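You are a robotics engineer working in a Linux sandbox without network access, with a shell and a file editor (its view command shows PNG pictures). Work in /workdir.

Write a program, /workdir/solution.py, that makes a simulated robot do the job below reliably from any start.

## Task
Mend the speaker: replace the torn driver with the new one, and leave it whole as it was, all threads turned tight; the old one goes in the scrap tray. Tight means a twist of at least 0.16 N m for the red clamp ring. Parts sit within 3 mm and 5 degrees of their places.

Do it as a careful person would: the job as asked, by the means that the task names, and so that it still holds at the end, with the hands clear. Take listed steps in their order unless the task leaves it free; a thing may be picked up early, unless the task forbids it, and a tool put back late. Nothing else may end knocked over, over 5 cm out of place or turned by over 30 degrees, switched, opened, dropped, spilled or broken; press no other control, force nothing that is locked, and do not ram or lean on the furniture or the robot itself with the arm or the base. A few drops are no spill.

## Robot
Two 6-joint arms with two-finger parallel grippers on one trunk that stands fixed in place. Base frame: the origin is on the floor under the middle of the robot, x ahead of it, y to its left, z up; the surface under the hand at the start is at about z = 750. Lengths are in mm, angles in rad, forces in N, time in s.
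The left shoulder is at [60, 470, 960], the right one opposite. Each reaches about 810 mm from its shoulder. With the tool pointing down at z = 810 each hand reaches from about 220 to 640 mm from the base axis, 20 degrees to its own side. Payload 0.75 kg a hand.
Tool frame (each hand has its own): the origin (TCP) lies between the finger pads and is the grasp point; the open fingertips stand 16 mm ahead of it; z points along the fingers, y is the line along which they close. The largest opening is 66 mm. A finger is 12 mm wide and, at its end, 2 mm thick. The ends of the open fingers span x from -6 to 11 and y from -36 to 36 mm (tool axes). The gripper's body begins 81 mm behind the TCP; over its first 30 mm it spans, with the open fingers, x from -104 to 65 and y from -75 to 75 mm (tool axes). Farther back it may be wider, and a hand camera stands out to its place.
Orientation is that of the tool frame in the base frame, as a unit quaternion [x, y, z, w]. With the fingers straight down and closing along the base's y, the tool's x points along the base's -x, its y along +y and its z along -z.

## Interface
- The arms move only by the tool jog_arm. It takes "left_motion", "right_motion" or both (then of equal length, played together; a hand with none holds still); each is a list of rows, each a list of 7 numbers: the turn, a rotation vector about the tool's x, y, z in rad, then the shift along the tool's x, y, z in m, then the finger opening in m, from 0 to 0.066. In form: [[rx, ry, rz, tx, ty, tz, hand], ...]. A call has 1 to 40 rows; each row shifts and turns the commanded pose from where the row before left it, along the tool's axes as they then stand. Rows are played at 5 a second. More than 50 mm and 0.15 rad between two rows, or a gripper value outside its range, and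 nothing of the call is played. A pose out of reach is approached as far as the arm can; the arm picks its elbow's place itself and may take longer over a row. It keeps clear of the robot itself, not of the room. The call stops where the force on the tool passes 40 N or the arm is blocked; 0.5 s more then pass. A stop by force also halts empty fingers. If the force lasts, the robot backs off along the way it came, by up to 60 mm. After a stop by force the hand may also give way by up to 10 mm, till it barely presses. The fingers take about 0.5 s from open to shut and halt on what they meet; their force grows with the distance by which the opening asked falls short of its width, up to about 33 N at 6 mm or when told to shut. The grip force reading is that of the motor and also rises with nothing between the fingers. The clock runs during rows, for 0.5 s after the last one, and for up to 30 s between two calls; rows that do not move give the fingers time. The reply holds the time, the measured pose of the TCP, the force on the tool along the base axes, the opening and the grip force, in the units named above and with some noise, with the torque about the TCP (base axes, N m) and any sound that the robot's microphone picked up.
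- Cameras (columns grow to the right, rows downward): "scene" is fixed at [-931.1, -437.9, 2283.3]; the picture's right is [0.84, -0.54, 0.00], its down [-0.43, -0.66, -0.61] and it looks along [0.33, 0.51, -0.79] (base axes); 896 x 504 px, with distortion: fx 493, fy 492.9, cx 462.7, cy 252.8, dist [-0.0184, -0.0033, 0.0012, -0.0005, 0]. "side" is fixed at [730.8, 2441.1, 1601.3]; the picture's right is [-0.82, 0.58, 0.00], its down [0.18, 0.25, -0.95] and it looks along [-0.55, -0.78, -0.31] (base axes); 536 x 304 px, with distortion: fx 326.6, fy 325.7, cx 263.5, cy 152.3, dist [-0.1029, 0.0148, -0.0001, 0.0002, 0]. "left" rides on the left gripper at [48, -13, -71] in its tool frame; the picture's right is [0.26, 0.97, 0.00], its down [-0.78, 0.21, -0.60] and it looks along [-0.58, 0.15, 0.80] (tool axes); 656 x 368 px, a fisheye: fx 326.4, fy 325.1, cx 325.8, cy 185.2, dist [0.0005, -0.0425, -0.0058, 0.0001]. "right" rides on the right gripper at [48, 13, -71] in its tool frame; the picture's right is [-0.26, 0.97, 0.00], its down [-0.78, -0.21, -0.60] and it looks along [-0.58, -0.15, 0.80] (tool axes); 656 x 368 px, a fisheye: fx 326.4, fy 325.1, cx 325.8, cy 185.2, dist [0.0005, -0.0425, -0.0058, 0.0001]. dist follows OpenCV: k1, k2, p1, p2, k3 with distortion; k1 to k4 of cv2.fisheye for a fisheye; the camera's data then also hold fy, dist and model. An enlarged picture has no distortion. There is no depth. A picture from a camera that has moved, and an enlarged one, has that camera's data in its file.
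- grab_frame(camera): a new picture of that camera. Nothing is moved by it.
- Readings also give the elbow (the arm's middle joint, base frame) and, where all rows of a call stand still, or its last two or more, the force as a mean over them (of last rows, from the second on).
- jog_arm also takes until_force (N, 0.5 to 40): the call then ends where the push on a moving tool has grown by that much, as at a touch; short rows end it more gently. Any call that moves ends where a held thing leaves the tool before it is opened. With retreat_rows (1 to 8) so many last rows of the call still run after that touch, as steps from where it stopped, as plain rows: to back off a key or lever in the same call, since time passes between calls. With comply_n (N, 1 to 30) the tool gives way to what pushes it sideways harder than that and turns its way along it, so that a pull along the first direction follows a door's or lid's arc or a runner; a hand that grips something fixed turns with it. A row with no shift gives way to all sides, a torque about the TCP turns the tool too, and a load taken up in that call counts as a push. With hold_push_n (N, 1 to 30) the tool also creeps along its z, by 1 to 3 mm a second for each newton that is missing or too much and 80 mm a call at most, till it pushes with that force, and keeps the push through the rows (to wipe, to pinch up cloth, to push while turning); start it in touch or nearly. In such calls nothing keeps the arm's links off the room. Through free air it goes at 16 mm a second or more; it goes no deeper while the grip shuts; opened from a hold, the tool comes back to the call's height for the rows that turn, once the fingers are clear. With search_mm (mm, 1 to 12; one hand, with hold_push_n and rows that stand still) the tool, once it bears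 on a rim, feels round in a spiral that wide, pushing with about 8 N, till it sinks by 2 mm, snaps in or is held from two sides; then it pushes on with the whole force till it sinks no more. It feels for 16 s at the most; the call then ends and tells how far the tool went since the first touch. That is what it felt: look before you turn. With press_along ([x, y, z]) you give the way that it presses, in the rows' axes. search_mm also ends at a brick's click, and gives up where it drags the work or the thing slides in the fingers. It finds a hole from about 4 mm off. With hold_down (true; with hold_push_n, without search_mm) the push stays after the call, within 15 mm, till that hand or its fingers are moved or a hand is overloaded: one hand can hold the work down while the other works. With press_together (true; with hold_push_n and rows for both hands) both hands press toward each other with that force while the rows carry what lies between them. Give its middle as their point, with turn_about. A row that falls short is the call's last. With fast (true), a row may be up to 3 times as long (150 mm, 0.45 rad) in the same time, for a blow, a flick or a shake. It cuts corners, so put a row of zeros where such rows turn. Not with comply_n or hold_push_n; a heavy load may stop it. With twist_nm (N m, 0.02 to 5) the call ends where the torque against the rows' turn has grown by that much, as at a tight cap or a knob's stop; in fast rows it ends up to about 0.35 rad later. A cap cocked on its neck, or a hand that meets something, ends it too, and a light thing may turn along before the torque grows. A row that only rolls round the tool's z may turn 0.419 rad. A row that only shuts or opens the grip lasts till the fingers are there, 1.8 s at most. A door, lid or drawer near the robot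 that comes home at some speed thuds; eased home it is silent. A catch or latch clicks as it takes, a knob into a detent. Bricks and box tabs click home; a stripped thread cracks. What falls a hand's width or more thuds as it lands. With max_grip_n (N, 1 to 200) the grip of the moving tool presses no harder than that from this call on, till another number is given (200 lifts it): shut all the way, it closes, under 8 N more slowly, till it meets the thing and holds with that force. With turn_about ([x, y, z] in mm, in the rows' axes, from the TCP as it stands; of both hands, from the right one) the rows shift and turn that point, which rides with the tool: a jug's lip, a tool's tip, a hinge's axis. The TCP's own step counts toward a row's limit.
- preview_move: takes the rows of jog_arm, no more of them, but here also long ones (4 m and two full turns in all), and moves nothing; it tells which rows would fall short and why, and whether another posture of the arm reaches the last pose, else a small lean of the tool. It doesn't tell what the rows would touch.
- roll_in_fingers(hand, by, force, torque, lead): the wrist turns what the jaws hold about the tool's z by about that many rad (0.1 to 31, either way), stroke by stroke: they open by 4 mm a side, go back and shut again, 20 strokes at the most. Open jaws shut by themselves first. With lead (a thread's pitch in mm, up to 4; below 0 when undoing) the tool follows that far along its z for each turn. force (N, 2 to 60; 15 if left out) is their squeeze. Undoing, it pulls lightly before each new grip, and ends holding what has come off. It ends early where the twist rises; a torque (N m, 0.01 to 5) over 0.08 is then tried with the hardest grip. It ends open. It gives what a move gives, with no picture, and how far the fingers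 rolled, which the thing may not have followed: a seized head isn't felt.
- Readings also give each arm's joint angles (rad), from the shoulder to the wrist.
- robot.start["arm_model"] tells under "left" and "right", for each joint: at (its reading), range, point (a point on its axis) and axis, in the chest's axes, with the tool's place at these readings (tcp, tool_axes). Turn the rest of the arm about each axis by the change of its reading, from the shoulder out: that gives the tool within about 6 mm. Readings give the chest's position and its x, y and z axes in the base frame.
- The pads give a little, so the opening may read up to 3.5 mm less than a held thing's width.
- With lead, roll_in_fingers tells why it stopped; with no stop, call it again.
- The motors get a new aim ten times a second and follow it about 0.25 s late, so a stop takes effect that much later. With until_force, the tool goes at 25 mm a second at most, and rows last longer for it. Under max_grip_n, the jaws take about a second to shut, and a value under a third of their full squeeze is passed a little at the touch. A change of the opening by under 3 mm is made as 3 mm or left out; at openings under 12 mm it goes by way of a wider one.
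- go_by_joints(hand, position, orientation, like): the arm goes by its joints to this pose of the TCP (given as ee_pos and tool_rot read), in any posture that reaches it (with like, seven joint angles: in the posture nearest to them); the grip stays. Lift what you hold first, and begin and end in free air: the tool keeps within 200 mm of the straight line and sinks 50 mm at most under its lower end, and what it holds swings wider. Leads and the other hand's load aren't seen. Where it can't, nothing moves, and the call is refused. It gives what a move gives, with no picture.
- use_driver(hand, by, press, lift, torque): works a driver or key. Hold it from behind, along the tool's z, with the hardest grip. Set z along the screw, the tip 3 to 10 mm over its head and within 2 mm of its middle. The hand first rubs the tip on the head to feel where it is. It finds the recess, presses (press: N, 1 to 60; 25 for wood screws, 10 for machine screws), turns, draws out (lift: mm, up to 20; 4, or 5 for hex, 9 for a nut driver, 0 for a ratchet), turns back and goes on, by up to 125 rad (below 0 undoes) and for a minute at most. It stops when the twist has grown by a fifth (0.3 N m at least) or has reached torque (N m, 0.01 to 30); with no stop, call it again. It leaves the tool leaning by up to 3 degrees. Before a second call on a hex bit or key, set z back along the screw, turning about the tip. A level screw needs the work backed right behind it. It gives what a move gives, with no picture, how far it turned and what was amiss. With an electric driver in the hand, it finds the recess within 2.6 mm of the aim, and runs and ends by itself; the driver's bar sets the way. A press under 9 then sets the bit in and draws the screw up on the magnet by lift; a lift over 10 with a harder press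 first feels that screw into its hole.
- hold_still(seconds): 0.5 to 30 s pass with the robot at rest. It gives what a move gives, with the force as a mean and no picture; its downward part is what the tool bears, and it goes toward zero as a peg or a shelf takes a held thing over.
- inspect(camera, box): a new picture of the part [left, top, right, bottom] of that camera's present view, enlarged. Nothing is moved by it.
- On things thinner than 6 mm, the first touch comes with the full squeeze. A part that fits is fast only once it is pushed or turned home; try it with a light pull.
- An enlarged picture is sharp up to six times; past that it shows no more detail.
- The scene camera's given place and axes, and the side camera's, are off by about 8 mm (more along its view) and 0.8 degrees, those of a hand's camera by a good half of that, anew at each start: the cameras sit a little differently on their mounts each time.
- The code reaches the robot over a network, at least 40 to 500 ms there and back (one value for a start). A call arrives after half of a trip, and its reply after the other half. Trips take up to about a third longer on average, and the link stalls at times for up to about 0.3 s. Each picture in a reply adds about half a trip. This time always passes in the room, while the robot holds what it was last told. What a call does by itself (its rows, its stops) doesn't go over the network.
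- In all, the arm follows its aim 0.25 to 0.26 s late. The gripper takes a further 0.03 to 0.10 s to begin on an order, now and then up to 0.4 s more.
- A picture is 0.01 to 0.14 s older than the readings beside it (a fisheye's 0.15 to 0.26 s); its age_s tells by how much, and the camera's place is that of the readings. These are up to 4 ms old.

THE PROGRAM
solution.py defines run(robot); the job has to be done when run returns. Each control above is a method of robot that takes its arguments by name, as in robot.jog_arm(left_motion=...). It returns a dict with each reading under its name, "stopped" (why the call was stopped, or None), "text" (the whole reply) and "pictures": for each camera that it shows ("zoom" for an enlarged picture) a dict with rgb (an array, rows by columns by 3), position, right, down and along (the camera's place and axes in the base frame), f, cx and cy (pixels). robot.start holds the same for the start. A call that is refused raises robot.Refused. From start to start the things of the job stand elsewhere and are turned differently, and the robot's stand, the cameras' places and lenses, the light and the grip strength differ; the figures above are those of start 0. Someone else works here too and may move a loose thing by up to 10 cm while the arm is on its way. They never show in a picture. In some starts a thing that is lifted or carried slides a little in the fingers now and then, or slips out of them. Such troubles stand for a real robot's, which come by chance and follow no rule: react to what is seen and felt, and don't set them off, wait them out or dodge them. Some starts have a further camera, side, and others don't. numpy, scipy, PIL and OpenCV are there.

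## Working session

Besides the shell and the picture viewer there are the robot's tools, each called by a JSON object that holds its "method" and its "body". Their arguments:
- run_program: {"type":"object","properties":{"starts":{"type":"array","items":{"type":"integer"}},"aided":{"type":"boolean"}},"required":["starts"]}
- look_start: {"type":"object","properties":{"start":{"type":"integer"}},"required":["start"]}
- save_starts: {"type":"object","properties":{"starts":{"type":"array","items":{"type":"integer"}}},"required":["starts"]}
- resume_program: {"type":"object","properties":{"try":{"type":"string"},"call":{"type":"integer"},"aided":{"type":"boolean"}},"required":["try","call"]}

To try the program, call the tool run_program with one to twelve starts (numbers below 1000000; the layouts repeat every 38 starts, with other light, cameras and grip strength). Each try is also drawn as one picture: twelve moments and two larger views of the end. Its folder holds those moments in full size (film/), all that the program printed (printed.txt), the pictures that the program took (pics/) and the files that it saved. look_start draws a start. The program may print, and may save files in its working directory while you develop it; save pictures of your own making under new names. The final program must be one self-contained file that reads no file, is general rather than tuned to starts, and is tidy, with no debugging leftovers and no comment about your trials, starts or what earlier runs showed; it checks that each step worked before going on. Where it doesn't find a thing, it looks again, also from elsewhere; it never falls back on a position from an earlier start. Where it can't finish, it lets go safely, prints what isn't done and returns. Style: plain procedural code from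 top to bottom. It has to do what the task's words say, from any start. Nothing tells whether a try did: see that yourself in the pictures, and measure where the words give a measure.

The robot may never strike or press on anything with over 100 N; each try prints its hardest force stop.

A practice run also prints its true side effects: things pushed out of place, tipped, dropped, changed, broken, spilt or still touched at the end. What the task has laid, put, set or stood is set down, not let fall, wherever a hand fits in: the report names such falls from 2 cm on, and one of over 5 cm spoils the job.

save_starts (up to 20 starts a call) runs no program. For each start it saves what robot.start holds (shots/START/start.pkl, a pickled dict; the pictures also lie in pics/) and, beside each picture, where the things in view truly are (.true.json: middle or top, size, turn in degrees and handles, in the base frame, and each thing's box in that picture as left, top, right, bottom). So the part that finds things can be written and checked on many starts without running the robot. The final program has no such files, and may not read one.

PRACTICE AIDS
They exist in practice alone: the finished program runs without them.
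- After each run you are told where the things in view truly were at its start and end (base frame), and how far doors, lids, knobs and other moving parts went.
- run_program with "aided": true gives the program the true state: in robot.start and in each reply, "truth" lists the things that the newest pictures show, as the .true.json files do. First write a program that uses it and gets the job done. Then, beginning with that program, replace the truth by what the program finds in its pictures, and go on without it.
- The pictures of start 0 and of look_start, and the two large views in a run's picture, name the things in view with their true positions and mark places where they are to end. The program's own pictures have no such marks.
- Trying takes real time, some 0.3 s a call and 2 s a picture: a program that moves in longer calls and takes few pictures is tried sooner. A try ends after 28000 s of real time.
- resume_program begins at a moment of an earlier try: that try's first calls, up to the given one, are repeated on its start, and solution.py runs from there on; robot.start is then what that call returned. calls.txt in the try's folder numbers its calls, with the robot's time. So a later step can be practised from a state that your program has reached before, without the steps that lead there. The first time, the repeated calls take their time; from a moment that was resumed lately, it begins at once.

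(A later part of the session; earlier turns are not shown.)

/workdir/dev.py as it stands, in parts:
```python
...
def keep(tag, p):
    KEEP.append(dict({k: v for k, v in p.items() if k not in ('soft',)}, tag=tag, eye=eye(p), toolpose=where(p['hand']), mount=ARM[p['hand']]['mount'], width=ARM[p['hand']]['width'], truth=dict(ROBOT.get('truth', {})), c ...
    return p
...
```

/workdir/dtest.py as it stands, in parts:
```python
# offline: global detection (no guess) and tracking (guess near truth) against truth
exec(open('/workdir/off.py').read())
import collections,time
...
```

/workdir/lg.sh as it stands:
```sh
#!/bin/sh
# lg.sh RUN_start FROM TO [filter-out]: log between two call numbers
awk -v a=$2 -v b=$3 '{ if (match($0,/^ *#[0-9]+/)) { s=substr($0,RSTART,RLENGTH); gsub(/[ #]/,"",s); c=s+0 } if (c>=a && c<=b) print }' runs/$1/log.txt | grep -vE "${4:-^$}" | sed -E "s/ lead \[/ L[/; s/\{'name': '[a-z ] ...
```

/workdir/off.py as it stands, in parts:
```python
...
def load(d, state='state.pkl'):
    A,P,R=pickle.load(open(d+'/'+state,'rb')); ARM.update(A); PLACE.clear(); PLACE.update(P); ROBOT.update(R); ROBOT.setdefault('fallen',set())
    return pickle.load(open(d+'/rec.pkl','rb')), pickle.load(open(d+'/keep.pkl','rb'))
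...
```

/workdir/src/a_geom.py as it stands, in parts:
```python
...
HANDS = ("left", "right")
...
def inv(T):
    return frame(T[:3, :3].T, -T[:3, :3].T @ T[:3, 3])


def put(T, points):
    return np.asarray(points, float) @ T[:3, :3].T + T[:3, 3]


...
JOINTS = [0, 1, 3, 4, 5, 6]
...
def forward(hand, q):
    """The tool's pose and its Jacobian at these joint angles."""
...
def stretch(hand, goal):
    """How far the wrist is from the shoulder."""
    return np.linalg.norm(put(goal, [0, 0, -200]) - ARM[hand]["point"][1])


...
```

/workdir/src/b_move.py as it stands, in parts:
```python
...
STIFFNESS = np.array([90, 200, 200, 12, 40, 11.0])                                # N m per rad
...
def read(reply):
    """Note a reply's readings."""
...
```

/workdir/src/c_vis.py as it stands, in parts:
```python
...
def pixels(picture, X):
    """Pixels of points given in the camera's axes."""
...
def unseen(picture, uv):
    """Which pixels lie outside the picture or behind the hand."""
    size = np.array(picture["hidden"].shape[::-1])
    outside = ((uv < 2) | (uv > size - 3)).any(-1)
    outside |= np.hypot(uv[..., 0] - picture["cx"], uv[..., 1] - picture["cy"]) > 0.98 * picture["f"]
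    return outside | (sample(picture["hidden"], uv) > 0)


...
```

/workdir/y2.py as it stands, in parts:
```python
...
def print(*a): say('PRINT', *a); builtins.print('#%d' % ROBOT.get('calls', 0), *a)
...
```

View /workdir/runs/031_start9/film.png

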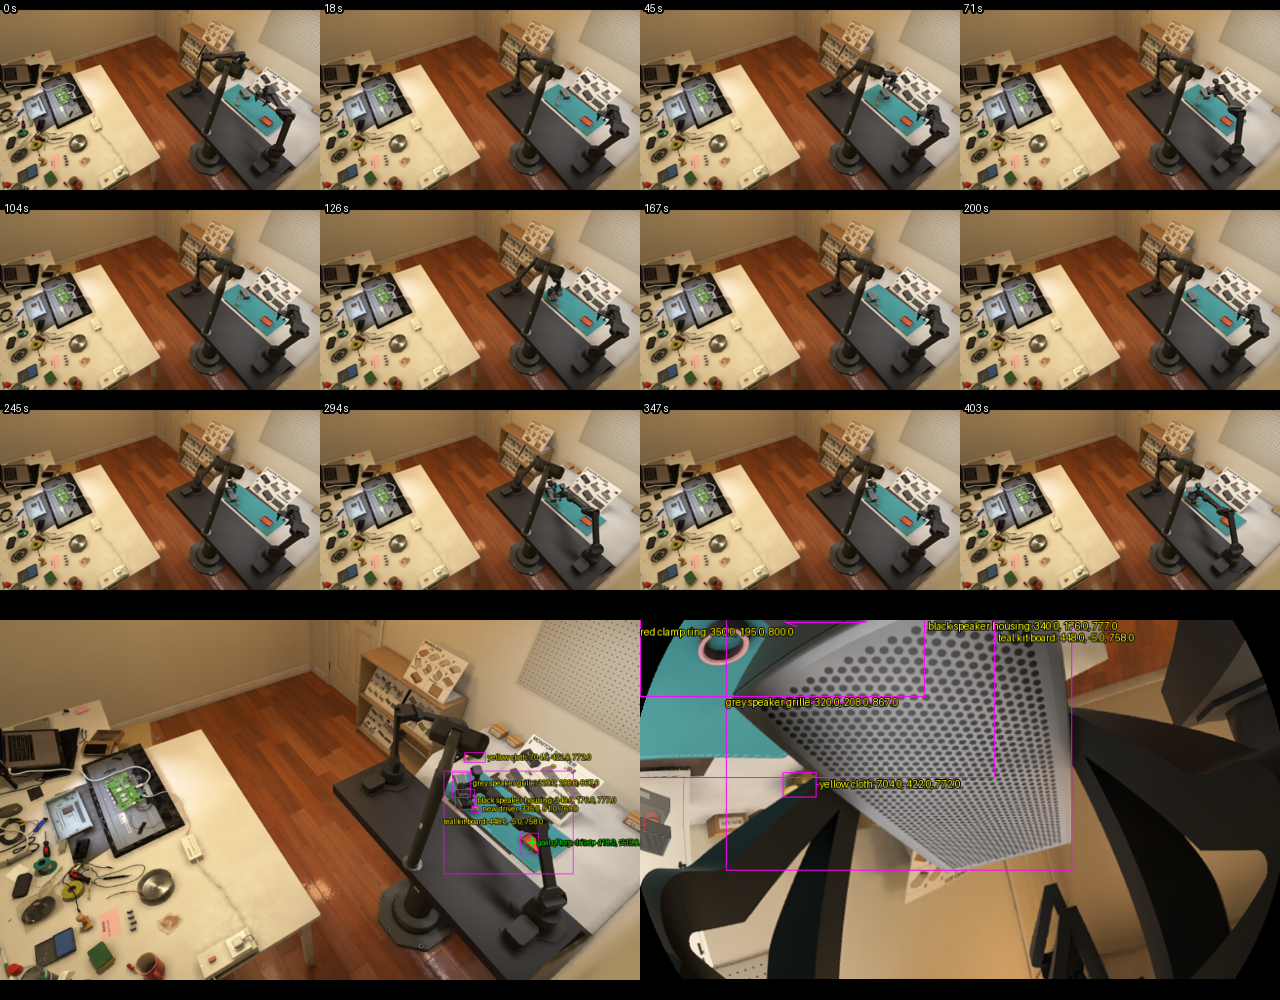

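```bash
cd /workdir && cat > hist.py <<'E'
import sys,pickle,numpy as np
d=sys.argv[1]; a,b=int(sys.argv[2]),int(sys.argv[3]); names=sys.argv[4:]
K=pickle.load(open('runs/'+d+'/keep.pkl','rb'))
for i,p in enumerate(K):
    if a<=p['call']<=b:
        print(i,'#%d'%p['call'],p['hand'][0],' | '.join('%s %s y%s t%s'%(n.split()[-1],[int(x) for x in t['centre']],t.get('yaw'),t.get('tilt')) for n,t in p['truth'].items() if any(k in n for k in names) and 'centre' in t))
E
python3 hist.py 031_start1 280 386 housing ring; python3 - <<'E'
import pickle,numpy as np
R=pickle.load(open('/workdir/runs/031_start1/rec.pkl','rb'))
for r in R:
    if 320<=r['call']<=328 or 357<=r['call']<=362: print(r['call'],r['n'],r['time'],r['right_ee_pos'],r['right_joint angles'])
E
```

```text
70 #281 r housing [339, -72, 777] y-81.0 t0 | ring [337, -51, 827] y-80.0 t0
71 #298 r housing [339, -72, 777] y-82.0 t0 | ring [336, -50, 803] y130.0 t0
72 #306 r housing [337, -72, 777] y-81.0 t0 | ring [334, -50, 802] y-173.0 t0
73 #316 r housing [337, -72, 777] y-81.0 t0 | ring [334, -50, 801] y-121.0 t0
74 #329 r housing [337, -71, 777] y-81.0 t0 | ring [334, -49, 800] y-69.0 t0
75 #355 r housing [334, -72, 777] y-81.0 t0 | ring [330, -50, 799] y-102.0 t0
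76 #364 r housing [334, -72, 777] y-81.0 t0 | ring [330, -50, 799] y-102.0 t0
77 #366 r housing [334, -72, 777] y-81.0 t0 | ring [330, -50, 799] y-102.0 t0
78 #369 r housing [334, -72, 777] y-81.0 t0 | ring [330, -50, 799] y-102.0 t0
79 #373 r housing [334, -72, 777] y-81.0 t0 | ring [331, -51, 799] y-103.0 t0
80 #376 r housing [332, -74, 797] y-81.0 t1 | ring [329, -52, 819] y-103.0 t1
81 #379 r housing [338, 7, 791] y-81.0 t1 | ring [335, 29, 813] y-103.0 t1
82 #384 r housing [340, 9, 777] y-81.0 t0 | ring [336, 31, 800] y-106.0 t0
320 jog_arm 608.1 [334.7, -41.2, 816.3] [1.04, 0.696, 0.0, 1.349, -0.113, 1.079, -2.665]
321 jog_arm 609.6 [334.9, -40.9, 816.3] [1.04, 0.696, 0.0, 1.349, -0.113, 1.077, -2.669]
322 jog_arm 611.2 [334.8, -41.0, 816.2] [1.038, 0.695, 0.0, 1.351, -0.106, 1.075, -2.677]
323 jog_arm 622.3 [333.1, -42.2, 814.4] [1.038, 0.696, 0.0, 1.354, -0.105, 1.077, 0.482]
324 jog_arm 630.6 [333.7, -40.2, 813.7] [1.04, 0.702, 0.0, 1.347, -0.105, 1.075, 2.683]
325 jog_arm 631.6 [333.7, -40.5, 813.8] [1.04, 0.702, 0.0, 1.347, -0.105, 1.077, 2.681]
326 jog_arm 632.4 [333.1, -39.7, 815.6] [1.04, 0.698, 0.0, 1.347, -0.099, 1.077, 2.679]
327 jog_arm 634.2 [332.8, -39.2, 816.2] [1.04, 0.696, 0.0, 1.347, -0.098, 1.077, 1.082]
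328 jog_arm 635.2 [333.3, -38.7, 816.4] [1.04, 0.696, 0.0, 1.349, -0.098, 1.073, 1.176]
357 jog_arm 671.9 [330.7, -39.1, 824.3] [1.045, 0.67, 0.0, 1.368, -0.103, 1.068, -2.672]
358 jog_arm 672.9 [330.6, -39.7, 824.5] [1.045, 0.67, 0.0, 1.367, -0.103, 1.072, -2.672]
359 jog_arm 674.9 [332.4, -37.9, 872.3] [1.044, 0.602, 0.0, 1.318, -0.099, 1.176, -2.67]
360 go_by_joints 675.8 [332.8, -36.9, 872.3] [1.045, 0.602, 0.0, 1.318, -0.099, 1.169, -2.67]
361 jog_arm 684.4 [366.1, -282.7, 957.4] [0.607, 0.037, 0.0, 1.88, -0.112, 1.199, -0.377]
362 jog_arm 687.0 [347.9, -335.6, 963.7] [0.506, -0.096, 0.0, 2.014, -0.117, 1.203, 0.155]
```

```bash
cd /workdir && W=170 ./lg.sh 031_start7 228 292 "next_leg|detect new driver pic [0-9]* None" | head -60; python3 hist.py 031_start7 228 260 housing "new driver"
```

```text
#231 moved r [369.8 6.8 819.9] err [-1.45 -1.31 -2.79] [-0.39 0.22 0.14] L[ -1 -2 -16 5 11 0] F [1.0, 2.1, 3.6] T [-0.24, 0.05, 0.01] w 54.3 0.0
 detect new driver pic 62 0.99 1.00 [369.9 5.5 781.6 y-2] moved [ 0.29 0. -0.12]
 see new driver 0.99 true [372.0, 6.0, 769.0] top [757.0, 781.0] yaw -36.0 tilt 0 | err [-2.13 -0.47] 33.8
#233 moved r [371. 6.1 802.7] err [-0.46 -1.93 -3.95] [-0.53 0.3 -0.23] L[ 0 -8 -13 2 8 6] F [0.8, 2.4, 2.3] T [-0.21, 0.15, 0.02] w 54.3 0.0
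#237 settled r [371.5 8.5 802.7] err [ 0.01 0.43 -3.91] [-0.07 -0.07 0.01] L[ 0 -19 -21 2 11 -1] F [-2.0, -2.5, 1.2] T [-0.1, 0.03, -0.05] w 54.3 0.1
#238 moved r [371.4 8.1 792.5] err [-0.12 0.02 1.37] [ 0.05 -0.09 0.08] L[ 0 -1 -16 5 11 0] F [1.2, 2.6, 4.1] T [-0.2, 0.11, -0.01] w 54.3 0.1
#238 settled r [371.4 8.1 792.5] err [-0.12 0.02 1.37] [ 0.05 -0.09 0.08] L[ 0 -1 -16 5 11 0] F [1.2, 2.6, 4.1] T [-0.2, 0.11, -0.01] w 54.3 0.1
#239 grip 0 r [371.4 7.8 791.6] L[ 0 -1 -19 5 14 0] F [-3.5, -6.0, 6.3] T [-0.04, -0.1, 0.03] w 34.4 30.1
 see_held True [ 2.58 -0. 10.26] tilt 0.1 [370.1 5.7 781.3 y-2] 'centre': [371.0, 6.0, 769.0], 'yaw': -36.0, 'tilt': 0, 'foot_top_z': [757.0, 781.0]}
#240 t488 >> fit_in right 15 0
#240 t488 >>> carry right [407.4 -90.6 808.1 y-12]
 #241 jog_arm stopped in row 13 (right hand): the held thing left the tool; the commanded pose is now the measured one ['stopped in row 13 (right hand): the held thing le
PRINT Once more: the new driver slipped out of the fingers
#241 t492 > clear_hands
#243 moved r [369.7 8.9 873.6] err [0.13 2.5 8.63] [ 0.42 -0.29 0.02] L[ 0 -30 -7 2 -1 1] F [1.4, 0.4, -6.5] T [0.23, -0.11, 0.04] w 0.0 23.3
#243 t495 >> anchor right
#245 t502 >> take_stock new driver
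#245 t502 >>> look_for new driver
 see new driver 0.0 true [352.0, 15.0, 772.0] top [750.0, 795.0] yaw -29.0 tilt 67 | err [ 16.72 -10.93] 26.8
#247 t509 >>>> locate new driver
PRINT Stopped: the new driver is nowhere to be seen. Not done: put the new driver in, screw the clamp ring tight, press the grille on, put the speaker back, clear the han
#288 t623 > clear_hands
#290 grip 66 r [ 380.5 -239.9 939.8] L[ -2 -16 -8 3 -1 -5] F [-1.4, -2.1, -2.9] T [0.2, -0.14, -0.04] w 66.1 0.1
#291 moved r [ 380.6 -239.9 939.9] err [ 0.07 -0.01 0.14] [ 0.02 -0.03 -0.01] L[ 0 -17 -7 -1 -3 -3] F [-1.9, -1.6, -0.8] T [0.11, -0.02, -0.04] w 66.1 0.1
CHECKPOINT 292
61 #229 r housing [389, -82, 777] y156.0 t0 | driver [372, 6, 769] y-36.0 t0
62 #232 r housing [389, -82, 777] y156.0 t0 | driver [372, 6, 769] y-36.0 t0
63 #240 r housing [389, -82, 777] y156.0 t0 | driver [371, 6, 769] y-36.0 t0
64 #247 l housing [389, -82, 777] y156.0 t0 | driver [352, 15, 772] y-29.0 t67
65 #249 l housing [389, -82, 777] y156.0 t0 | driver [352, 15, 772] y-29.0 t67
66 #251 l housing [389, -82, 777] y156.0 t0 | driver [352, 15, 772] y-29.0 t67
67 #253 l housing [389, -82, 777] y156.0 t0 | driver [352, 15, 772] y-29.0 t67
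68 #256 r housing [389, -82, 777] y156.0 t0 | driver [352, 15, 772] y-29.0 t67
69 #258 r housing [389, -82, 777] y156.0 t0 | driver [352, 15, 772] y-29.0 t67
70 #260 r housing [389, -82, 777] y156.0 t0 | driver [352, 15, 772] y-29.0 t67
```

```bash
cd /workdir && python3 hist.py 031_start7 0 232 housing grille "new driver" | awk '{k=$0; sub(/^[0-9]+ #[0-9]+ [lr] /,"",k); if (k!=p) print; p=k}' | cut -c1-150; python3 view.py runs/031_start7 2 1.0 64 66 69 70
```

```text
0 #5 l housing [403, -94, 777] y-144.0 t0 | driver [320, 116, 769] y-33.0 t0 | grille [403, -94, 800] y-144.0 t0
19 #50 r housing [402, -95, 777] y-144.0 t0 | driver [320, 116, 769] y-33.0 t0 | grille [402, -95, 800] y-144.0 t0
20 #53 r housing [383, -88, 782] y155.0 t1 | driver [320, 116, 769] y-33.0 t0 | grille [384, -88, 806] y155.0 t1
21 #61 r housing [386, -84, 777] y155.0 t0 | driver [320, 116, 769] y-33.0 t0 | grille [386, -84, 800] y155.0 t0
34 #96 r housing [386, -85, 777] y155.0 t0 | driver [320, 116, 769] y-33.0 t0 | grille [386, -85, 800] y155.0 t0
35 #112 r housing [386, -86, 777] y155.0 t0 | driver [320, 116, 769] y-33.0 t0 | grille [454, -115, 862] y155.0 t3
36 #114 r housing [386, -86, 777] y155.0 t0 | driver [320, 116, 769] y-33.0 t0 | grille [525, -149, 822] y120.0 t1
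37 #122 r housing [386, -86, 777] y155.0 t0 | driver [320, 116, 769] y-33.0 t0 | grille [527, -146, 770] y121.0 t0
41 #137 r housing [386, -85, 777] y155.0 t0 | driver [320, 116, 769] y-33.0 t0 | grille [527, -146, 770] y121.0 t0
43 #153 r housing [387, -84, 777] y155.0 t0 | driver [320, 116, 769] y-33.0 t0 | grille [527, -146, 770] y121.0 t0
44 #163 r housing [388, -82, 777] y156.0 t0 | driver [320, 116, 769] y-33.0 t0 | grille [527, -146, 770] y121.0 t0
45 #168 r housing [389, -82, 777] y156.0 t0 | driver [320, 116, 769] y-33.0 t0 | grille [527, -146, 770] y121.0 t0
59 #218 l housing [389, -82, 777] y156.0 t0 | driver [374, 9, 777] y-35.0 t0 | grille [527, -146, 770] y121.0 t0
60 #227 r housing [389, -82, 777] y156.0 t0 | driver [372, 6, 769] y-36.0 t0 | grille [527, -146, 770] y121.0 t0
```

View /tmp/m.png

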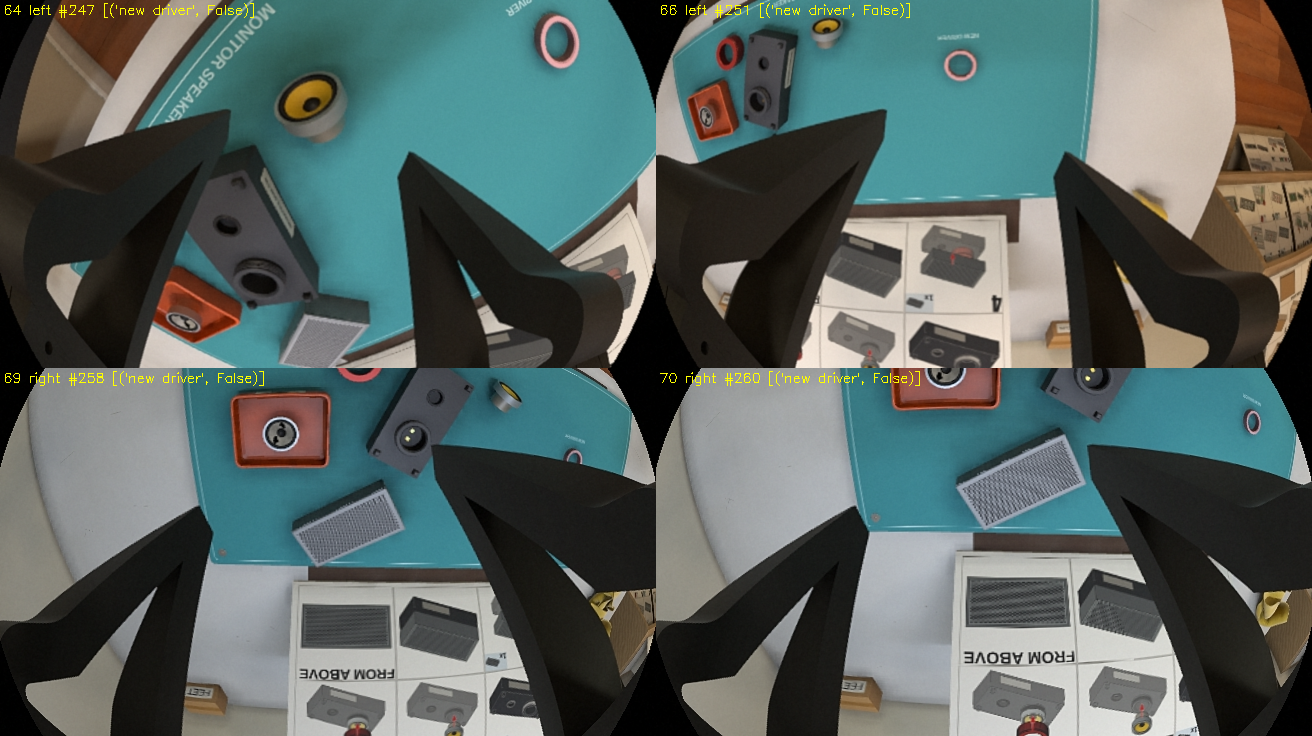

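```bash
cd /workdir && cat off.py; python3 - <<'E'
import pickle,cv2,numpy as np
exec(open('/workdir/off.py').read())
K=pickle.load(open('runs/031_start7/keep.pkl','rb'))
ims=[]
for i,p in enumerate(K[64:],64):
    X=put(inv(p['eye']),[[350,19,772]]); uv=pixels(p,X)[0]
    if X[0,2]>0 and not unseen(p,uv[None,None])[0,0]:
        r=32*p['f']/np.linalg.norm(X)
        M=np.array([[100/r,0,100-uv[0]*100/r],[0,100/r,100-uv[1]*100/r]])
        im=cv2.warpAffine(p['rgb'][:,:,::-1].copy(),M,(200,200),flags=cv2.INTER_CUBIC); cv2.putText(im,str(i),(3,14),0,0.5,(0,255,255),1); ims.append(im)
print(len(ims)); ims+= [ims[0]*0]*(-len(ims)%6)
cv2.imwrite('/tmp/m.png',np.vstack([np.hstack(ims[k:k+6]) for k in range(0,len(ims),6)]))
E
grep -h "slipped" runs/0{28,29,30,31}_*/printed.txt | wc -l;  grep -c "" /dev/null; grep "slipped" runs/0{28,29,30,31}_*/printed.txt
```

```text
import sys, pickle, glob
for f in sorted(glob.glob('/workdir/src/[a-f]_*.py'))+['/workdir/dev.py']: exec(open(f).read())
def load(d, state='state.pkl'):
    A,P,R=pickle.load(open(d+'/'+state,'rb')); ARM.update(A); PLACE.clear(); PLACE.update(P); ROBOT.update(R); ROBOT.setdefault('fallen',set())
    return pickle.load(open(d+'/rec.pkl','rb')), pickle.load(open(d+'/keep.pkl','rb'))
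def soft(p): p['soft']=cv2.GaussianBlur(p['rgb'].astype(np.float32),(0,0),0.8); p['mat']=np.percentile(np.r_[p['soft'][teal(p['soft']),1],255],70); return p
def ortho(p,T,xr,yr,z,sc=6):
    "T: thing pose in camera axes"
    xs=np.arange(xr[0],xr[1],1/sc); ys=np.arange(yr[1],yr[0],-1/sc); X,Y=np.meshgrid(xs,ys)
    uv=pixels(p,put(T,np.c_[X.ravel(),Y.ravel(),np.full(X.size,z)])).reshape(*X.shape,2)
    return sample(p['rgb'],uv)
def say(*a): pass
10
6
0
runs/028_start4/printed.txt:#323 Once more: the ring slipped out of the fingers
runs/029_start1/printed.txt:#194 Once more: the old driver slipped out of the fingers
runs/029_start2/printed.txt:#276 Once more: the ring slipped out of the fingers
runs/031_start10/printed.txt:#213 Once more: the old driver slipped out of the fingers
runs/031_start10/printed.txt:#277 Once more: the new driver slipped out of the fingers
runs/031_start7/printed.txt:#241 Once more: the new driver slipped out of the fingers
```

View /tmp/m.png

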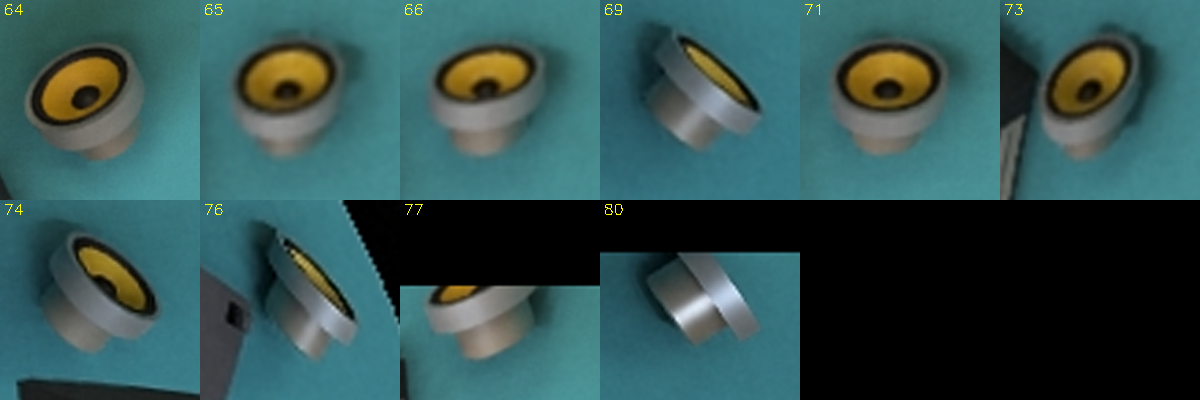

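```bash
cd /workdir && cat > /tmp/t1.py <<'E'
exec(open('/workdir/off.py').read())
import re
for d in sorted(glob.glob('runs/029_*')+glob.glob('runs/031_*')):
    R,K=load(d)
    # force amplification per call
    worst=sorted([(np.linalg.norm(r[h+'_force']),r['call'],h) for r in R for h in HANDS])[-3:]
    out=[]
    for f,c,h in worst:
        r=[x for x in R if x['call']==c][0]; q=np.array(r[h+'_joint angles'])[JOINTS]
        out.append('%.0fN #%d %s s%.0f'%(f,c,h[0],stretch(h,forward(h,q)[0])))
    print(d[5:],out)
S=[];F=[]
for d in sorted(glob.glob('runs/031_*')):
    R,K=load(d)
    for r in R:
        for h in HANDS:
            q=np.array(r[h+'_joint angles'])[JOINTS]; S.append(stretch(h,forward(h,q)[0])); F.append(np.hypot(*r[h+'_force'][:2]))
S=np.array(S);F=np.array(F)
for a in range(500,600,10):
    m=(S>=a)&(S<a+10)
    if m.any(): print(a,m.sum(),np.percentile(F[m],[50,90,100]))
E
timeout 200 python3 /tmp/t1.py
```

```text
029_start1 ['23N #80 l s586', '24N #30 l s586', '25N #178 r s400']
029_start2 ['23N #399 l s521', '25N #182 l s582', '33N #400 l s520']
029_start3 ['25N #316 l s484', '27N #381 l s575', '30N #361 l s510']
029_start4 ['25N #73 l s576', '26N #370 r s499', '26N #325 r s514']
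029_start5 ['25N #318 r s513', '26N #364 r s586', '28N #377 r s506']
029_start6 ['23N #109 r s585', '24N #74 l s583', '24N #22 l s586']
029_start7 ['23N #40 l s582', '24N #34 l s567', '24N #32 l s588']
029_start8 ['25N #359 r s511', '25N #68 l s572', '31N #107 r s340']
031_start1 ['24N #380 r s578', '37N #386 r s578', '38N #381 r s576']
031_start10 ['25N #112 r s406', '26N #111 r s404', '30N #113 r s404']
031_start11 ['22N #133 l s512', '24N #172 l s427', '26N #353 l s517']
031_start12 ['23N #313 l s504', '24N #317 l s502', '25N #362 l s526']
031_start13 ['25N #195 l s579', '25N #31 r s585', '26N #120 l s585']
031_start7 ['23N #32 l s585', '23N #83 l s583', '24N #113 r s579']
031_start8 ['25N #294 r s524', '27N #115 r s369', '33N #124 r s332']
031_start9 ['29N #163 l s387', '29N #152 r s577', '32N #157 r s577']
500 311 [ 4.1  13.34 18.75]
510 502 [ 4.17 13.25 18.89]
520 334 [ 4.62 14.79 23.52]
530 146 [ 6.13 16.4  20.4 ]
540 69 [10.5  18.76 22.55]
550 84 [ 7.37 20.07 22.72]
560 93 [13.04 21.1  23.77]
570 141 [11.25 22.8  30.86]
580 47 [13.08 23.8  25.07]
590 4 [11.42 20.42 22.51]
```

```bash
cd /workdir && cat > /tmp/t2.py <<'E'
exec(open('/workdir/off.py').read())
np.set_printoptions(precision=0,suppress=True)
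for d in sorted(glob.glob('runs/031_*')):
    R,K=load(d)
    for i,r in enumerate(R):
        if r['stopped']:
            h='left' if 'left' in r['stopped'] else 'right'
            print(d[5:],r['call'],r['stopped'][:75])
            q=lambda r: np.array(r[h+'_joint angles'])[JOINTS]
            for x in R[i:i+5]:
                print('    ',x['call'],x['n'][:3],'dq',(q(x)-q(r))[:5]*1000,'z %.1f'%x[h+'_ee_pos'][2],'F',np.array(x[h+'_force']))
E
timeout 200 python3 /tmp/t2.py | head -80
```

```text
031_start1 324 stopped in row 29 (right hand): the torque grew by the amount asked; the co
     324 jog dq [0. 0. 0. 0. 0.] z 813.7 F [2. 4. 2.]
     325 jog dq [0. 0. 0. 0. 2.] z 813.8 F [ 3.  4. -6.]
     326 jog dq [ 0. -4.  0.  6.  2.] z 815.6 F [ 7. 11. -4.]
     327 jog dq [ 0. -6.  0.  7.  2.] z 816.2 F [ 4.  6. -5.]
     328 jog dq [ 0. -6.  2.  7. -2.] z 816.4 F [ 7. 14. -3.]
031_start1 382 stopped in row 2 (right hand): the force on the tool passed its limit at 40
     382 jog dq [0. 0. 0. 0. 0.] z 807.3 F [-3. -8. -1.]
     383 jog dq [ 2.  2. -4. -6.  7.] z 807.5 F [4. 4. 8.]
     385 jog dq [  2.  16. -30.   0.  -3.] z 807.1 F [ -6. -13.  17.]
     386 jog dq [  2.  10. -11.  -2. -35.] z 804.6 F [-10. -22.  29.]
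031_start10 213 stopped in row 8 (right hand): the held thing left the tool; the commanded 
     213 jog dq [0. 0. 0. 0. 0.] z 969.4 F [-0. -0.  0.]
     214 jog dq [ 0. -2.  0.  0.  0.] z 969.4 F [1. 0. 0.]
     215 jog dq [ 0. -2.  0.  0.  0.] z 969.4 F [-0. -2. -1.]
     216 go_ dq [ 0. -2.  0.  0.  0.] z 969.4 F [ 0. -0.  1.]
     217 jog dq [ 0. -2.  0.  0.  0.] z 969.4 F [-1. -0.  0.]
031_start10 277 stopped in row 16 (left hand): the held thing left the tool; the commanded 
     277 jog dq [0. 0. 0. 0. 0.] z 796.3 F [-1. -1.  0.]
     278 jog dq [ 0. -1.  0. -3. -2.] z 796.3 F [  8. -13.  -4.]
     279 jog dq [   0. -115.  -49.   -3.  148.] z 868.5 F [ 0. -1. -7.]
     280 go_ dq [   0. -116.  -49.   -3.  148.] z 868.9 F [ 1. -0. -0.]
     281 jog dq [-513. -865.  729.    2.  109.] z 961.9 F [ 9. -5.  1.]
031_start10 438 stopped in row 28 (right hand): the torque grew by the amount asked; the co
     438 jog dq [0. 0. 0. 0. 0.] z 812.7 F [-1. -4. -1.]
     439 jog dq [  0.   0. -10.   0.   4.] z 815.5 F [-2. -2. -5.]
     440 jog dq [  2.  -3. -12.  -4.   4.] z 817.9 F [ 0. -1. -6.]
     441 jog dq [  2.  -3. -14.  -4.   7.] z 819.2 F [ 3.  4. -4.]
     442 jog dq [  4.  -5. -16.  -4.   7.] z 819.7 F [-1. -3. -5.]
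031_start10 466 stopped in row 2 (right hand): the torque grew by the amount asked; the com
     466 jog dq [0. 0. 0. 0. 0.] z 812.5 F [-0. -0.  3.]
     467 jog dq [ 0.  0. -7.  2.  1.] z 814.9 F [-2. -2. -5.]
     468 jog dq [ 0. -2. -7.  2.  0.] z 815.3 F [ 4.  5. -3.]
     469 jog dq [ 0. -2. -9.  0.  0.] z 815.5 F [ 3.  5. -3.]
     470 jog dq [ 0. -2. -9.  2. -4.] z 815.9 F [ 2.  3. -4.]
031_start11 303 stopped in row 29 (left hand): the torque grew by the amount asked; the com
     303 jog dq [0. 0. 0. 0. 0.] z 812.5 F [-4.  3.  1.]
     304 jog dq [ 0. -2.  0.  0. -2.] z 812.7 F [-0.  0. -6.]
     305 jog dq [ 0. -2.  0.  2. -2.] z 813.3 F [ 1. -1. -3.]
     306 jog dq [  0.  -4.   5.   2. -17.] z 812.4 F [ 8. -7. -4.]
     307 jog dq [  0.  -4.   3.   2. -12.] z 813.0 F [-0.  0. -5.]
031_start12 300 stopped in row 27 (left hand): the torque grew by the amount asked; the com
     300 jog dq [0. 0. 0. 0. 0.] z 813.8 F [-2.  2.  2.]
     301 jog dq [ 0. -2.  2.  0. -6.] z 813.7 F [ 11. -10.  -2.]
     302 jog dq [ 0. -2.  2. -2. -6.] z 813.9 F [-2.  1. -1.]
     303 jog dq [ 0. -4.  5. -2. -9.] z 813.3 F [ 1. -2. -4.]
     304 jog dq [  0.  -4.   5.   2. -11.] z 813.6 F [ 6. -6. -4.]
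031_start13 309 stopped in row 28 (left hand): the torque grew by the amount asked; the com
     309 jog dq [0. 0. 0. 0. 0.] z 813.9 F [ 1. -1.  2.]
     310 jog dq [  0.   0. -11.   0.   9.] z 817.0 F [-6.  6. -6.]
     311 jog dq [  0.   0. -13.   2.   9.] z 817.9 F [-1.  0. -5.]
     312 jog dq [  0.  -2. -16.   2.  12.] z 819.2 F [-4.  4. -5.]
     313 jog dq [  0.  -2. -18.  -2.  14.] z 819.7 F [ 1. -1. -2.]
031_start13 333 stopped in row 2 (left hand): the torque grew by the amount asked; the comm
     333 jog dq [0. 0. 0. 0. 0.] z 814.4 F [ 1. -1.  2.]
     334 jog dq [ 0. -2.  0.  4.  3.] z 815.0 F [-0. -1. -5.]
     335 jog dq [ 0. -2. -2.  4.  3.] z 815.4 F [-0.  1. -5.]
     336 jog dq [-2. -2. -2.  5. -2.] z 816.0 F [ 3. -5. -4.]
     337 jog dq [-2. -4. -2.  7. -5.] z 816.4 F [ 1. -3. -4.]
031_start13 381 stopped in row 2 (left hand): the torque grew by the amount asked; the comm
     381 jog dq [0. 0. 0. 0. 0.] z 815.9 F [ 1. -1.  2.]
     382 jog dq [ 0.  0.  0.  0. -2.] z 816.0 F [ 2. -4. -2.]
     383 jog dq [ 0. -1.  0.  0. -4.] z 816.2 F [ 3. -3. -2.]
     384 jog dq [ 0. -1.  0.  4. -4.] z 816.4 F [-1.  1. -3.]
     385 jog dq [ 0. -1.  0.  4. -4.] z 816.5 F [-3.  2. -3.]
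031_start7 241 stopped in row 13 (right hand): the held thing left the tool; the commanded
     241 jog dq [0. 0. 0. 0. 0.] z 964.8 F [-2.  1. -2.]
     242 jog dq [0. 0. 0. 0. 0.] z 964.9 F [-1.  0. -2.]
     243 jog dq [0. 0. 0. 0. 0.] z 965.0 F [-1.  1. -2.]
     244 go_ dq [0. 0. 0. 0. 0.] z 965.0 F [-2.  2. -1.]
     245 jog dq [ 0.  1. -2. -2.  1.] z 965.1 F [-0.  0. -1.]
031_start8 340 stopped in row 2 (right hand): the torque grew by the amount asked; the com
     340 jog dq [0. 0. 0. 0. 0.] z 814.5 F [ 0. -0.  3.]
     341 jog dq [-2.  0.  0.  3.  0.] z 814.9 F [ 8. 10. -5.]
     342 jog dq [ -2. -10.   5.   3. -14.] z 818.2 F [ 8. 11. -4.]
     343 jog dq [ -3. -10.   5.   9. -11.] z 818.4 F [ 4.  4. -3.]
     344 jog dq [ -3. -12.   5.   7.  -6.] z 819.0 F [-4. -5. -5.]
031_start9 160 stopped in row 6 (right hand): the force on the tool passed its limit at 40
     160 jog dq [0. 0. 0. 0. 0.] z 829.0 F [ -9. -18.   2.]
     161 jog dq [  0.   5. -12.  -5.  14.] z 828.2 F [ -9. -18.   2.]
```

```bash
cd /workdir && ./lg.sh 031_start13 305 420 "xxx" | grep -E "roll|tighten|see ring|PRINT|bear|grip 0|settled" | sed -E 's/ F \[.*T \[[^]]*\]//; s/L\[.* (-?[0-9]+)\]/L6=\1/' | cut -c1-130 | head -110
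```

```text
#305 settled l [393.7 86.9 815.8] err [-0.14 0.11 -0.69] [-0. 0.07 0.03] L6=3 w 55.3 0.1
#306 grip 0 l [393.3 86.7 815.8] L6=0 w 45.0 33.1
#307 bear 6 l [393.3 86.7 815.5] L6=-4 w 45.0 33.0
#309 roll -2.70 q -2.61 tw 0.00 l [393.6 87. 814.2] L6=0 w 45.0 33.1
#309 t629 >>> tighten left
#312 roll -1.01 q -0.99 tw 0.09 l [395.6 84.4 819.5] L6=-15 w 55.1 0.0
#313 roll -1.11 q -1.09 tw 0.16 l [396.3 84.7 820. ] L6=-22 w 55.1 0.0
 see ring 0.74 true [402.0, 87.0, 800.0] top [790.0, 809.0] yaw -141.0 tilt 0 | err [-6.85 -0.77] 25.1
PRINT Once more: the hand came down on something
 see ring 0.93 true [402.0, 87.0, 800.0] top [790.0, 809.0] yaw -142.0 tilt 0 | err [-7.92 -0.62] 25.3
 see ring 0.80 true [402.0, 87.0, 800.0] top [790.0, 809.0] yaw -142.0 tilt 0 | err [-7.54 -1.02] 25.3
#329 settled l [394.6 86.3 835.9] err [0.17 0.34 0.51] [-0.09 0.01 0.24] L6=3 w 59.9 0.1
#330 settled l [394.5 86.3 815.3] err [ 0.08 0.34 -0.07] [-0.12 -0.02 -0.05] L6=2 w 59.9 0.0
#331 grip 0 l [394.3 86.3 814.8] L6=2 w 45.0 33.2
#332 bear 6 l [394.1 86.5 814.4] L6=2 w 45.0 32.9
#333 roll -2.70 q -0.00 tw 0.00 l [394.2 86.4 814.6] L6=0 w 44.8 32.2
#333 t667 >>> tighten left
#336 roll 1.59 q 1.60 tw 0.14 l [394.9 85.3 816.2] L6=-14 w 54.7 0.0
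#337 roll 1.49 q 1.51 tw 0.21 l [395.3 84.6 816.6] L6=-20 w 54.7 0.0
 see ring 0.87 true [402.0, 87.0, 800.0] top [790.0, 809.0] yaw -144.0 tilt 0 | err [-7.86 -1.78] 27.3
#344 settled l [395.8 82.6 819.5] err [ 1.69 -2.64 4.09] [-1.89 0.8 0.29] L6=-19 w 54.7 0.0
#345 grip 0 l [396.4 83.2 819.4] L6=-15 w 45.2 33.5
#346 bear 15 l [395.7 84.5 817.3] L6=-16 w 45.2 33.0
#347 roll 1.44 q 1.47 tw 0.23 l [395.9 84.6 816.6] L6=-40 w 45.2 33.2
#348 roll 1.40 q 1.43 tw 0.18 l [395.9 84.6 816.1] L6=-36 w 45.2 32.9
#349 roll 1.36 q 1.39 tw 0.18 l [395.9 84.7 815.3] L6=-36 w 45.2 32.8
#350 roll 1.32 q 1.33 tw 0.03 l [395.6 85. 814.2] L6=-22 w 44.8 32.2
#351 roll 1.28 q 1.30 tw 0.06 l [394.8 84.8 813.1] L6=-25 w 44.1 29.9
#352 roll 1.24 q 1.26 tw 0.06 l [394.6 84.9 812.6] L6=-25 w 43.9 28.7
#353 roll 1.20 q 1.22 tw 0.16 l [394.8 85.1 812.3] L6=-34 w 43.7 28.4
#354 roll 1.16 q 1.19 tw 0.24 l [395. 85.3 812.1] L6=-41 w 43.6 28.1
#355 roll 1.12 q 1.15 tw 0.25 l [394.9 85.3 811.4] L6=-42 w 43.6 27.7
#356 roll 1.08 q 1.11 tw 0.17 l [394.9 85.4 811.4] L6=-35 w 43.6 27.8
#357 roll 1.04 q 1.05 tw 0.05 l [394.8 85.6 811.3] L6=-24 w 43.6 27.1
#358 roll 1.00 q 1.02 tw 0.10 l [394.8 85.6 811.3] L6=-28 w 43.6 28.0
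#359 roll 0.96 q 0.97 tw 0.02 l [394.7 85.7 811.4] L6=-21 w 43.6 27.7
#360 roll 0.92 q 0.93 tw 0.00 l [394.7 85.8 811.3] L6=-19 w 43.6 27.4
#361 roll 0.88 q 0.89 tw 0.01 l [394.7 86.2 811.2] L6=-20 w 43.6 27.8
#362 roll 0.84 q 0.85 tw 0.03 l [394.7 86.3 811.2] L6=-22 w 43.6 27.6
#363 roll 0.80 q 0.81 tw 0.00 l [394.7 86.4 811.1] L6=-17 w 43.6 27.5
#364 roll 0.76 q 0.77 tw 0.01 l [394.6 86.6 811.2] L6=-20 w 43.6 27.8
#365 roll 0.72 q 0.74 tw 0.06 l [394.6 86.5 811.2] L6=-25 w 43.6 27.4
#366 roll 0.68 q 0.69 tw 0.00 l [394.5 86.7 811.2] L6=-18 w 43.6 28.1
#367 roll 0.64 q 0.66 tw 0.07 l [394.5 86.7 811.1] L6=-26 w 43.6 27.5
#367 <<< tighten = False
#370 roll 2.80 q 2.80 tw 0.07 l [396.1 84.6 813.8] L6=-8 w 54.5 0.0
#371 roll 2.70 q 2.71 tw 0.03 l [395.5 84.1 813.7] L6=-12 w 54.5 0.1
 see ring 0.94 true [402.0, 86.0, 799.0] top [790.0, 809.0] yaw -176.0 tilt 0 | err [-6.26 -1.78] 59.3
#378 settled l [395.8 83.2 816.4] err [ 0.05 -1.06 1.54] [-0.38 1.23 0.14] L6=-19 w 54.5 0.1
#379 grip 0 l [396. 83.3 816.4] L6=-18 w 43.7 33.2
#380 bear 6 l [396.1 83.2 816.2] L6=-13 w 43.7 33.1
#381 roll -2.70 q 2.71 tw 0.10 l [396.1 83.2 816.2] L6=0 w 43.7 33.1
#381 t727 >>> tighten left
#384 roll 2.80 q 2.80 tw 0.09 l [395.8 82.5 816.6] L6=-1 w 54.7 0.1
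#385 roll 2.70 q 2.70 tw 0.00 l [395.9 82.2 816.7] L6=-9 w 54.7 0.0
 see ring 0.91 true [402.0, 86.0, 799.0] top [790.0, 809.0] yaw -176.0 tilt 0 | err [-6.58 -1.78] 59.3
#387 settled l [394.7 84.3 817.2] err [-0.68 0.08 2.15] [-0.08 1.63 -0.04] L6=-11 w 54.7 0.1
#388 grip 0 l [395.7 84.4 817.4] L6=-7 w 43.9 32.8
#389 bear 15 l [395.6 84.8 816.8] L6=-10 w 43.9 32.9
#390 roll 2.66 q 2.69 tw 0.31 l [395.7 84.7 816.3] L6=-38 w 43.9 33.4
#391 roll 2.64 q 2.68 tw 0.37 l [395.8 84.7 816. ] L6=-43 w 43.9 32.5
#392 roll 2.62 q 2.67 tw 0.51 l [395.7 84.8 815.8] L6=-56 w 43.9 33.1
#392 <<< tighten = True
 see ring 0.95 true [402.0, 86.0, 799.0] top [790.0, 809.0] yaw -176.0 tilt 0 | err [-7.39 -0.89] 56.3
#413 settled l [503.3 163.9 808.1] err [ 0.19 -0.13 0.26] [ 0.04 0.07 -0.04] L6=4 w 66.1 0.0
#414 settled l [502.5 164. 785.1] err [-0.59 -0.01 -0.73] [ 0.13 0.21 -0.07] L6=4 w 66.1 0.0
#415 grip 0 l [502.5 164.1 784.1] L6=2 w 58.9 33.1
```

```bash
cd /workdir && cat > /tmp/t3.py <<'E'
exec(open('/workdir/off.py').read())
np.set_printoptions(precision=1,suppress=True)
def tau(h,r):
    q=np.array(r[h+'_joint angles'])[JOINTS]; J=forward(h,q)[1]
    return q, J[:3].T@np.array(r[h+'_force'])/1000+J[3:].T@np.array(r[h+'_torque'])
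for d,h,a,b in (('031_start13','left',296,316),('031_start1','right',308,330)):
    R,K=load('runs/'+d)
    for i,r in enumerate(R):
        if a<=r['call']<=b:
            q,t=tau(h,r)
            o=R[i+1]['order'][h]
            print(r['call'],'S' if r['stopped'] else ' ','lead',(o-q)*1000,'tau/K',-t/STIFFNESS*1000,'zero',(o-q+t/STIFFNESS)*1000)
E
timeout 200 python3 /tmp/t3.py | head -80
```

```text
296   lead [ -1.5 -39.6 -21.   -0.7   6.3  -3.1] tau/K [-6.3  2.2  5.2 -9.2 17.5  1.3] zero [  4.8 -41.7 -26.2   8.5 -11.2  -4.4]
297   lead [ -1.6  17.5 -16.4   1.5  19.1  -5.8] tau/K [ 2.1 31.2 23.5 -4.8 25.6  2.1] zero [ -3.7 -13.8 -39.9   6.3  -6.6  -7.9]
298   lead [  2.4  14.5 -14.4   5.5  16.1 -11. ] tau/K [ 5.6 28.7 19.3  7.8 12.8 -6.6] zero [ -3.2 -14.3 -33.7  -2.3   3.3  -4.4]
299   lead [  0.4  12.5 -14.4   3.5  18.1  -9. ] tau/K [ 9.9 24.9 18.8  5.  24.7 -6.8] zero [ -9.5 -12.4 -33.2  -1.5  -6.6  -2.2]
300   lead [ -0.6 -18.  -21.2   1.1  12.    0.2] tau/K [ 4.4 11.5 19.1  1.3 50.1  5.7] zero [ -5.  -29.5 -40.3  -0.2 -38.1  -5.5]
301   lead [ -0.6 -18.  -21.2   3.1  12.   -1.8] tau/K [-0.7  4.2 15.2 -7.2 49.  -1.2] zero [  0.1 -22.2 -36.4  10.4 -37.1  -0.6]
302   lead [ -0.6 -18.  -23.2  -0.9  12.    2. ] tau/K [ -5.2   3.2  10.2 -11.4  28.3   3.3] zero [  4.6 -21.2 -33.4  10.6 -16.3  -1.3]
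303   lead [ -0.6 -18.  -23.2  -0.9  12.   -7. ] tau/K [ 4.7 -4.9 -3.4  5.6  0.6 -5.3] zero [ -5.3 -13.1 -19.8  -6.5  11.4  -1.7]
305   lead [  3.1 -19.7 -21.6  -0.8  16.4   3.2] tau/K [ 3.   0.4  4.7 15.6 21.5  4.2] zero [  0.1 -20.1 -26.3 -16.4  -5.1  -1. ]
306   lead [  1.1 -19.7 -21.6  -0.8  16.4   0.2] tau/K [-4.  -0.1 -0.5 -2.3  3.2  0.6] zero [  5.1 -19.5 -21.1   1.5  13.2  -0.4]
307   lead [ -0.7  19.4 -16.1   1.8  16.3  -4.2] tau/K [ 1.  36.9 21.3 -8.5 11.8  0.8] zero [ -1.7 -17.4 -37.4  10.3   4.5  -5.1]
308   lead [ -0.7  17.4 -16.1   3.8  14.3  -5.3] tau/K [ 7.1 33.3 16.5 14.9 -5.6 -7.3] zero [ -7.8 -15.9 -32.6 -11.2  19.8   2.1]
309 S lead [ 0.   0.9  0.3  0.  -0.1  0. ] tau/K [ 0.1  5.5  4.5  2.   4.  23. ] zero [ -0.1  -4.6  -4.2  -2.   -4.1 -23. ]
310   lead [ -0.4 -18.7  -9.6   1.1   1.8 -14.2] tau/K [ -1.8 -19.9 -20.3   0.7 -33.5   0.5] zero [  1.3   1.3  10.7   0.4  35.3 -14.7]
311   lead [ -0.4 -18.7  -7.6  -0.9   1.8 -14.2] tau/K [ -3.  -12.1  -7.3  -0.2  -2.9   2.1] zero [  2.5  -6.6  -0.2  -0.7   4.8 -16.3]
312   lead [ -0.4 -16.7  -4.6  -0.9  -1.2 -15. ] tau/K [ -0.5 -14.6 -14.9  -6.7 -23.4  -0.8] zero [  0.1  -2.1  10.3   5.8  22.2 -14.2]
313   lead [ -0.4 -16.7  -2.6   3.1  -3.2 -22. ] tau/K [-0.9 -5.  -0.8 -7.8  7.9 -5.5] zero [  0.4 -11.7  -1.8  11.  -11.  -16.5]
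315   lead [  1.4  12.1 -12.5   1.1   4.  -18.5] tau/K [  1.7  -6.3 -17.9   3.6 -54.8  -0.8] zero [ -0.3  18.4   5.5  -2.5  58.8 -17.7]
316   lead [  1.4  19.7 -12.   -0.6   4.5 -16.5] tau/K [  0.5   6.2  -3.   -1.6 -29.7   2.2] zero [  0.9  13.4  -9.    1.   34.2 -18.7]
308   lead [  2.5 -28.1  -0.    3.    7.1   1.2] tau/K [ 1.4 -2.8 -3.6  8.6 -3.9  5.5] zero [  1.1 -25.4   3.6  -5.6  11.   -4.3]
309   lead [-1.3  3.6  8.5  7.8  1.  -2.7] tau/K [ 5.8 31.7 16.7 29.7 -5.8 -2.2] zero [ -7.1 -28.1  -8.2 -21.8   6.8  -0.5]
310   lead [-1.3  1.6  3.5  2.8  2.   5.7] tau/K [  1.   22.4   5.6   1.8 -26.5   2. ] zero [ -2.3 -20.8  -2.1   1.1  28.5   3.6]
311   lead [-1.3 -0.4  3.5  4.8 11.   9. ] tau/K [ 5.8 14.1  2.8 39.5 -9.2  6.8] zero [ -7.1 -14.5   0.8 -34.6  20.2   2.2]
312   lead [ -1.4 -28.3  -0.1   5.3   0.4  -2.7] tau/K [ 5.6  1.4  0.4 19.8  2.3 -0.5] zero [ -7.  -29.8  -0.6 -14.4  -1.9  -2.2]
313   lead [ -1.4 -28.3  -7.1   5.3   7.4  -2.7] tau/K [ -5.3  -4.7  -6.7 -17.5 -11.7   0. ] zero [  3.9 -23.6  -0.4  22.8  19.1  -2.7]
314   lead [ -1.4 -28.3  -6.1   5.3   5.4  -6. ] tau/K [  5.2  -9.7 -15.    8.4 -33.3   1.8] zero [ -6.5 -18.6   8.8  -3.   38.7  -7.8]
315   lead [ -1.4 -28.3  -4.1   3.3   4.4  -3. ] tau/K [ -2.1  -7.7 -12.5 -19.8 -29.   -4.2] zero [  0.7 -20.7   8.4  23.2  33.4   1.2]
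317   lead [ -3.5 -53.2   0.6   3.2   5.4   0.5] tau/K [-6.5 -6.7  8.9 -7.  48.2  3.4] zero [  3.  -46.6  -8.3  10.1 -42.8  -2.9]
318   lead [  1.5 -48.   -2.7   3.3   4.8  -2.3] tau/K [ 4.1  0.7 19.6 21.9 71.4  1.6] zero [ -2.6 -48.7 -22.2 -18.6 -66.6  -3.8]
319   lead [  4.3  -8.  -12.2   2.4   7.7  -1.7] tau/K [  7.1  -8.  -20.7  -0.8 -59.8  -0.4] zero [-2.8  0.   8.5  3.2 67.5 -1.4]
320   lead [  3.2 -28.9  -0.9   3.9   0.5  -5.1] tau/K [ 5.6 -2.5  1.3 16.1  8.2  4.4] zero [ -2.4 -26.4  -2.2 -12.2  -7.8  -9.5]
321   lead [  3.2 -28.9  -0.9   3.9   2.5  -1.1] tau/K [-2.8  9.6 18.3  5.6 45.5  3.8] zero [  5.9 -38.5 -19.2  -1.6 -43.   -4.9]
322   lead [1.4 6.  5.6 5.9 6.2 2.9] tau/K [ 3.7 27.1 15.4 33.7  1.3 -0.8] zero [ -2.3 -21.1  -9.8 -27.8   5.    3.7]
323   lead [1.4 5.  2.6 4.9 4.2 5.1] tau/K [ -2.9  28.6   9.2   3.8 -19.9   0.8] zero [  4.4 -23.6  -6.6   1.1  24.1   4.3]
324 S lead [ 0.1 -0.2  0.5  0.   0.4  0. ] tau/K [-0.6  8.  10.4  8.3 23.3 -3.4] zero [  0.6  -8.1  -9.9  -8.2 -22.9   3.4]
325   lead [ -0.5 -29.8  -0.2   4.1   2.   -3.1] tau/K [  3.  -11.4   1.2   7.9  31.8   2.3] zero [ -3.6 -18.3  -1.4  -3.8 -29.8  -5.4]
326   lead [ -0.5 -25.8  -0.2  -1.9   2.   -1.1] tau/K [-1.6 -1.7 15.8 12.1 60.2  2.1] zero [  1.  -24.  -16.  -14.  -58.1  -3.2]
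327   lead [ -0.5 -23.8  -0.2  -2.9   2.    1. ] tau/K [ -1.5  -7.1   6.  -11.2  39.1  -6.5] zero [  1.  -16.6  -6.2   8.3 -37.    7.5]
328   lead [ -0.5 -23.8  -2.2  -2.9   6.    7. ] tau/K [ -7.6   1.3  20.2 -13.2  71.1  -0. ] zero [  7.1 -25.  -22.4  10.4 -65.    7. ]
330   lead [-4.1 -4.2 -1.   4.   3.4 -0.3] tau/K [-3.3 -1.9  2.  -8.7 15.9 -2.9] zero [ -0.8  -2.2  -3.1  12.7 -12.5   2.6]
```

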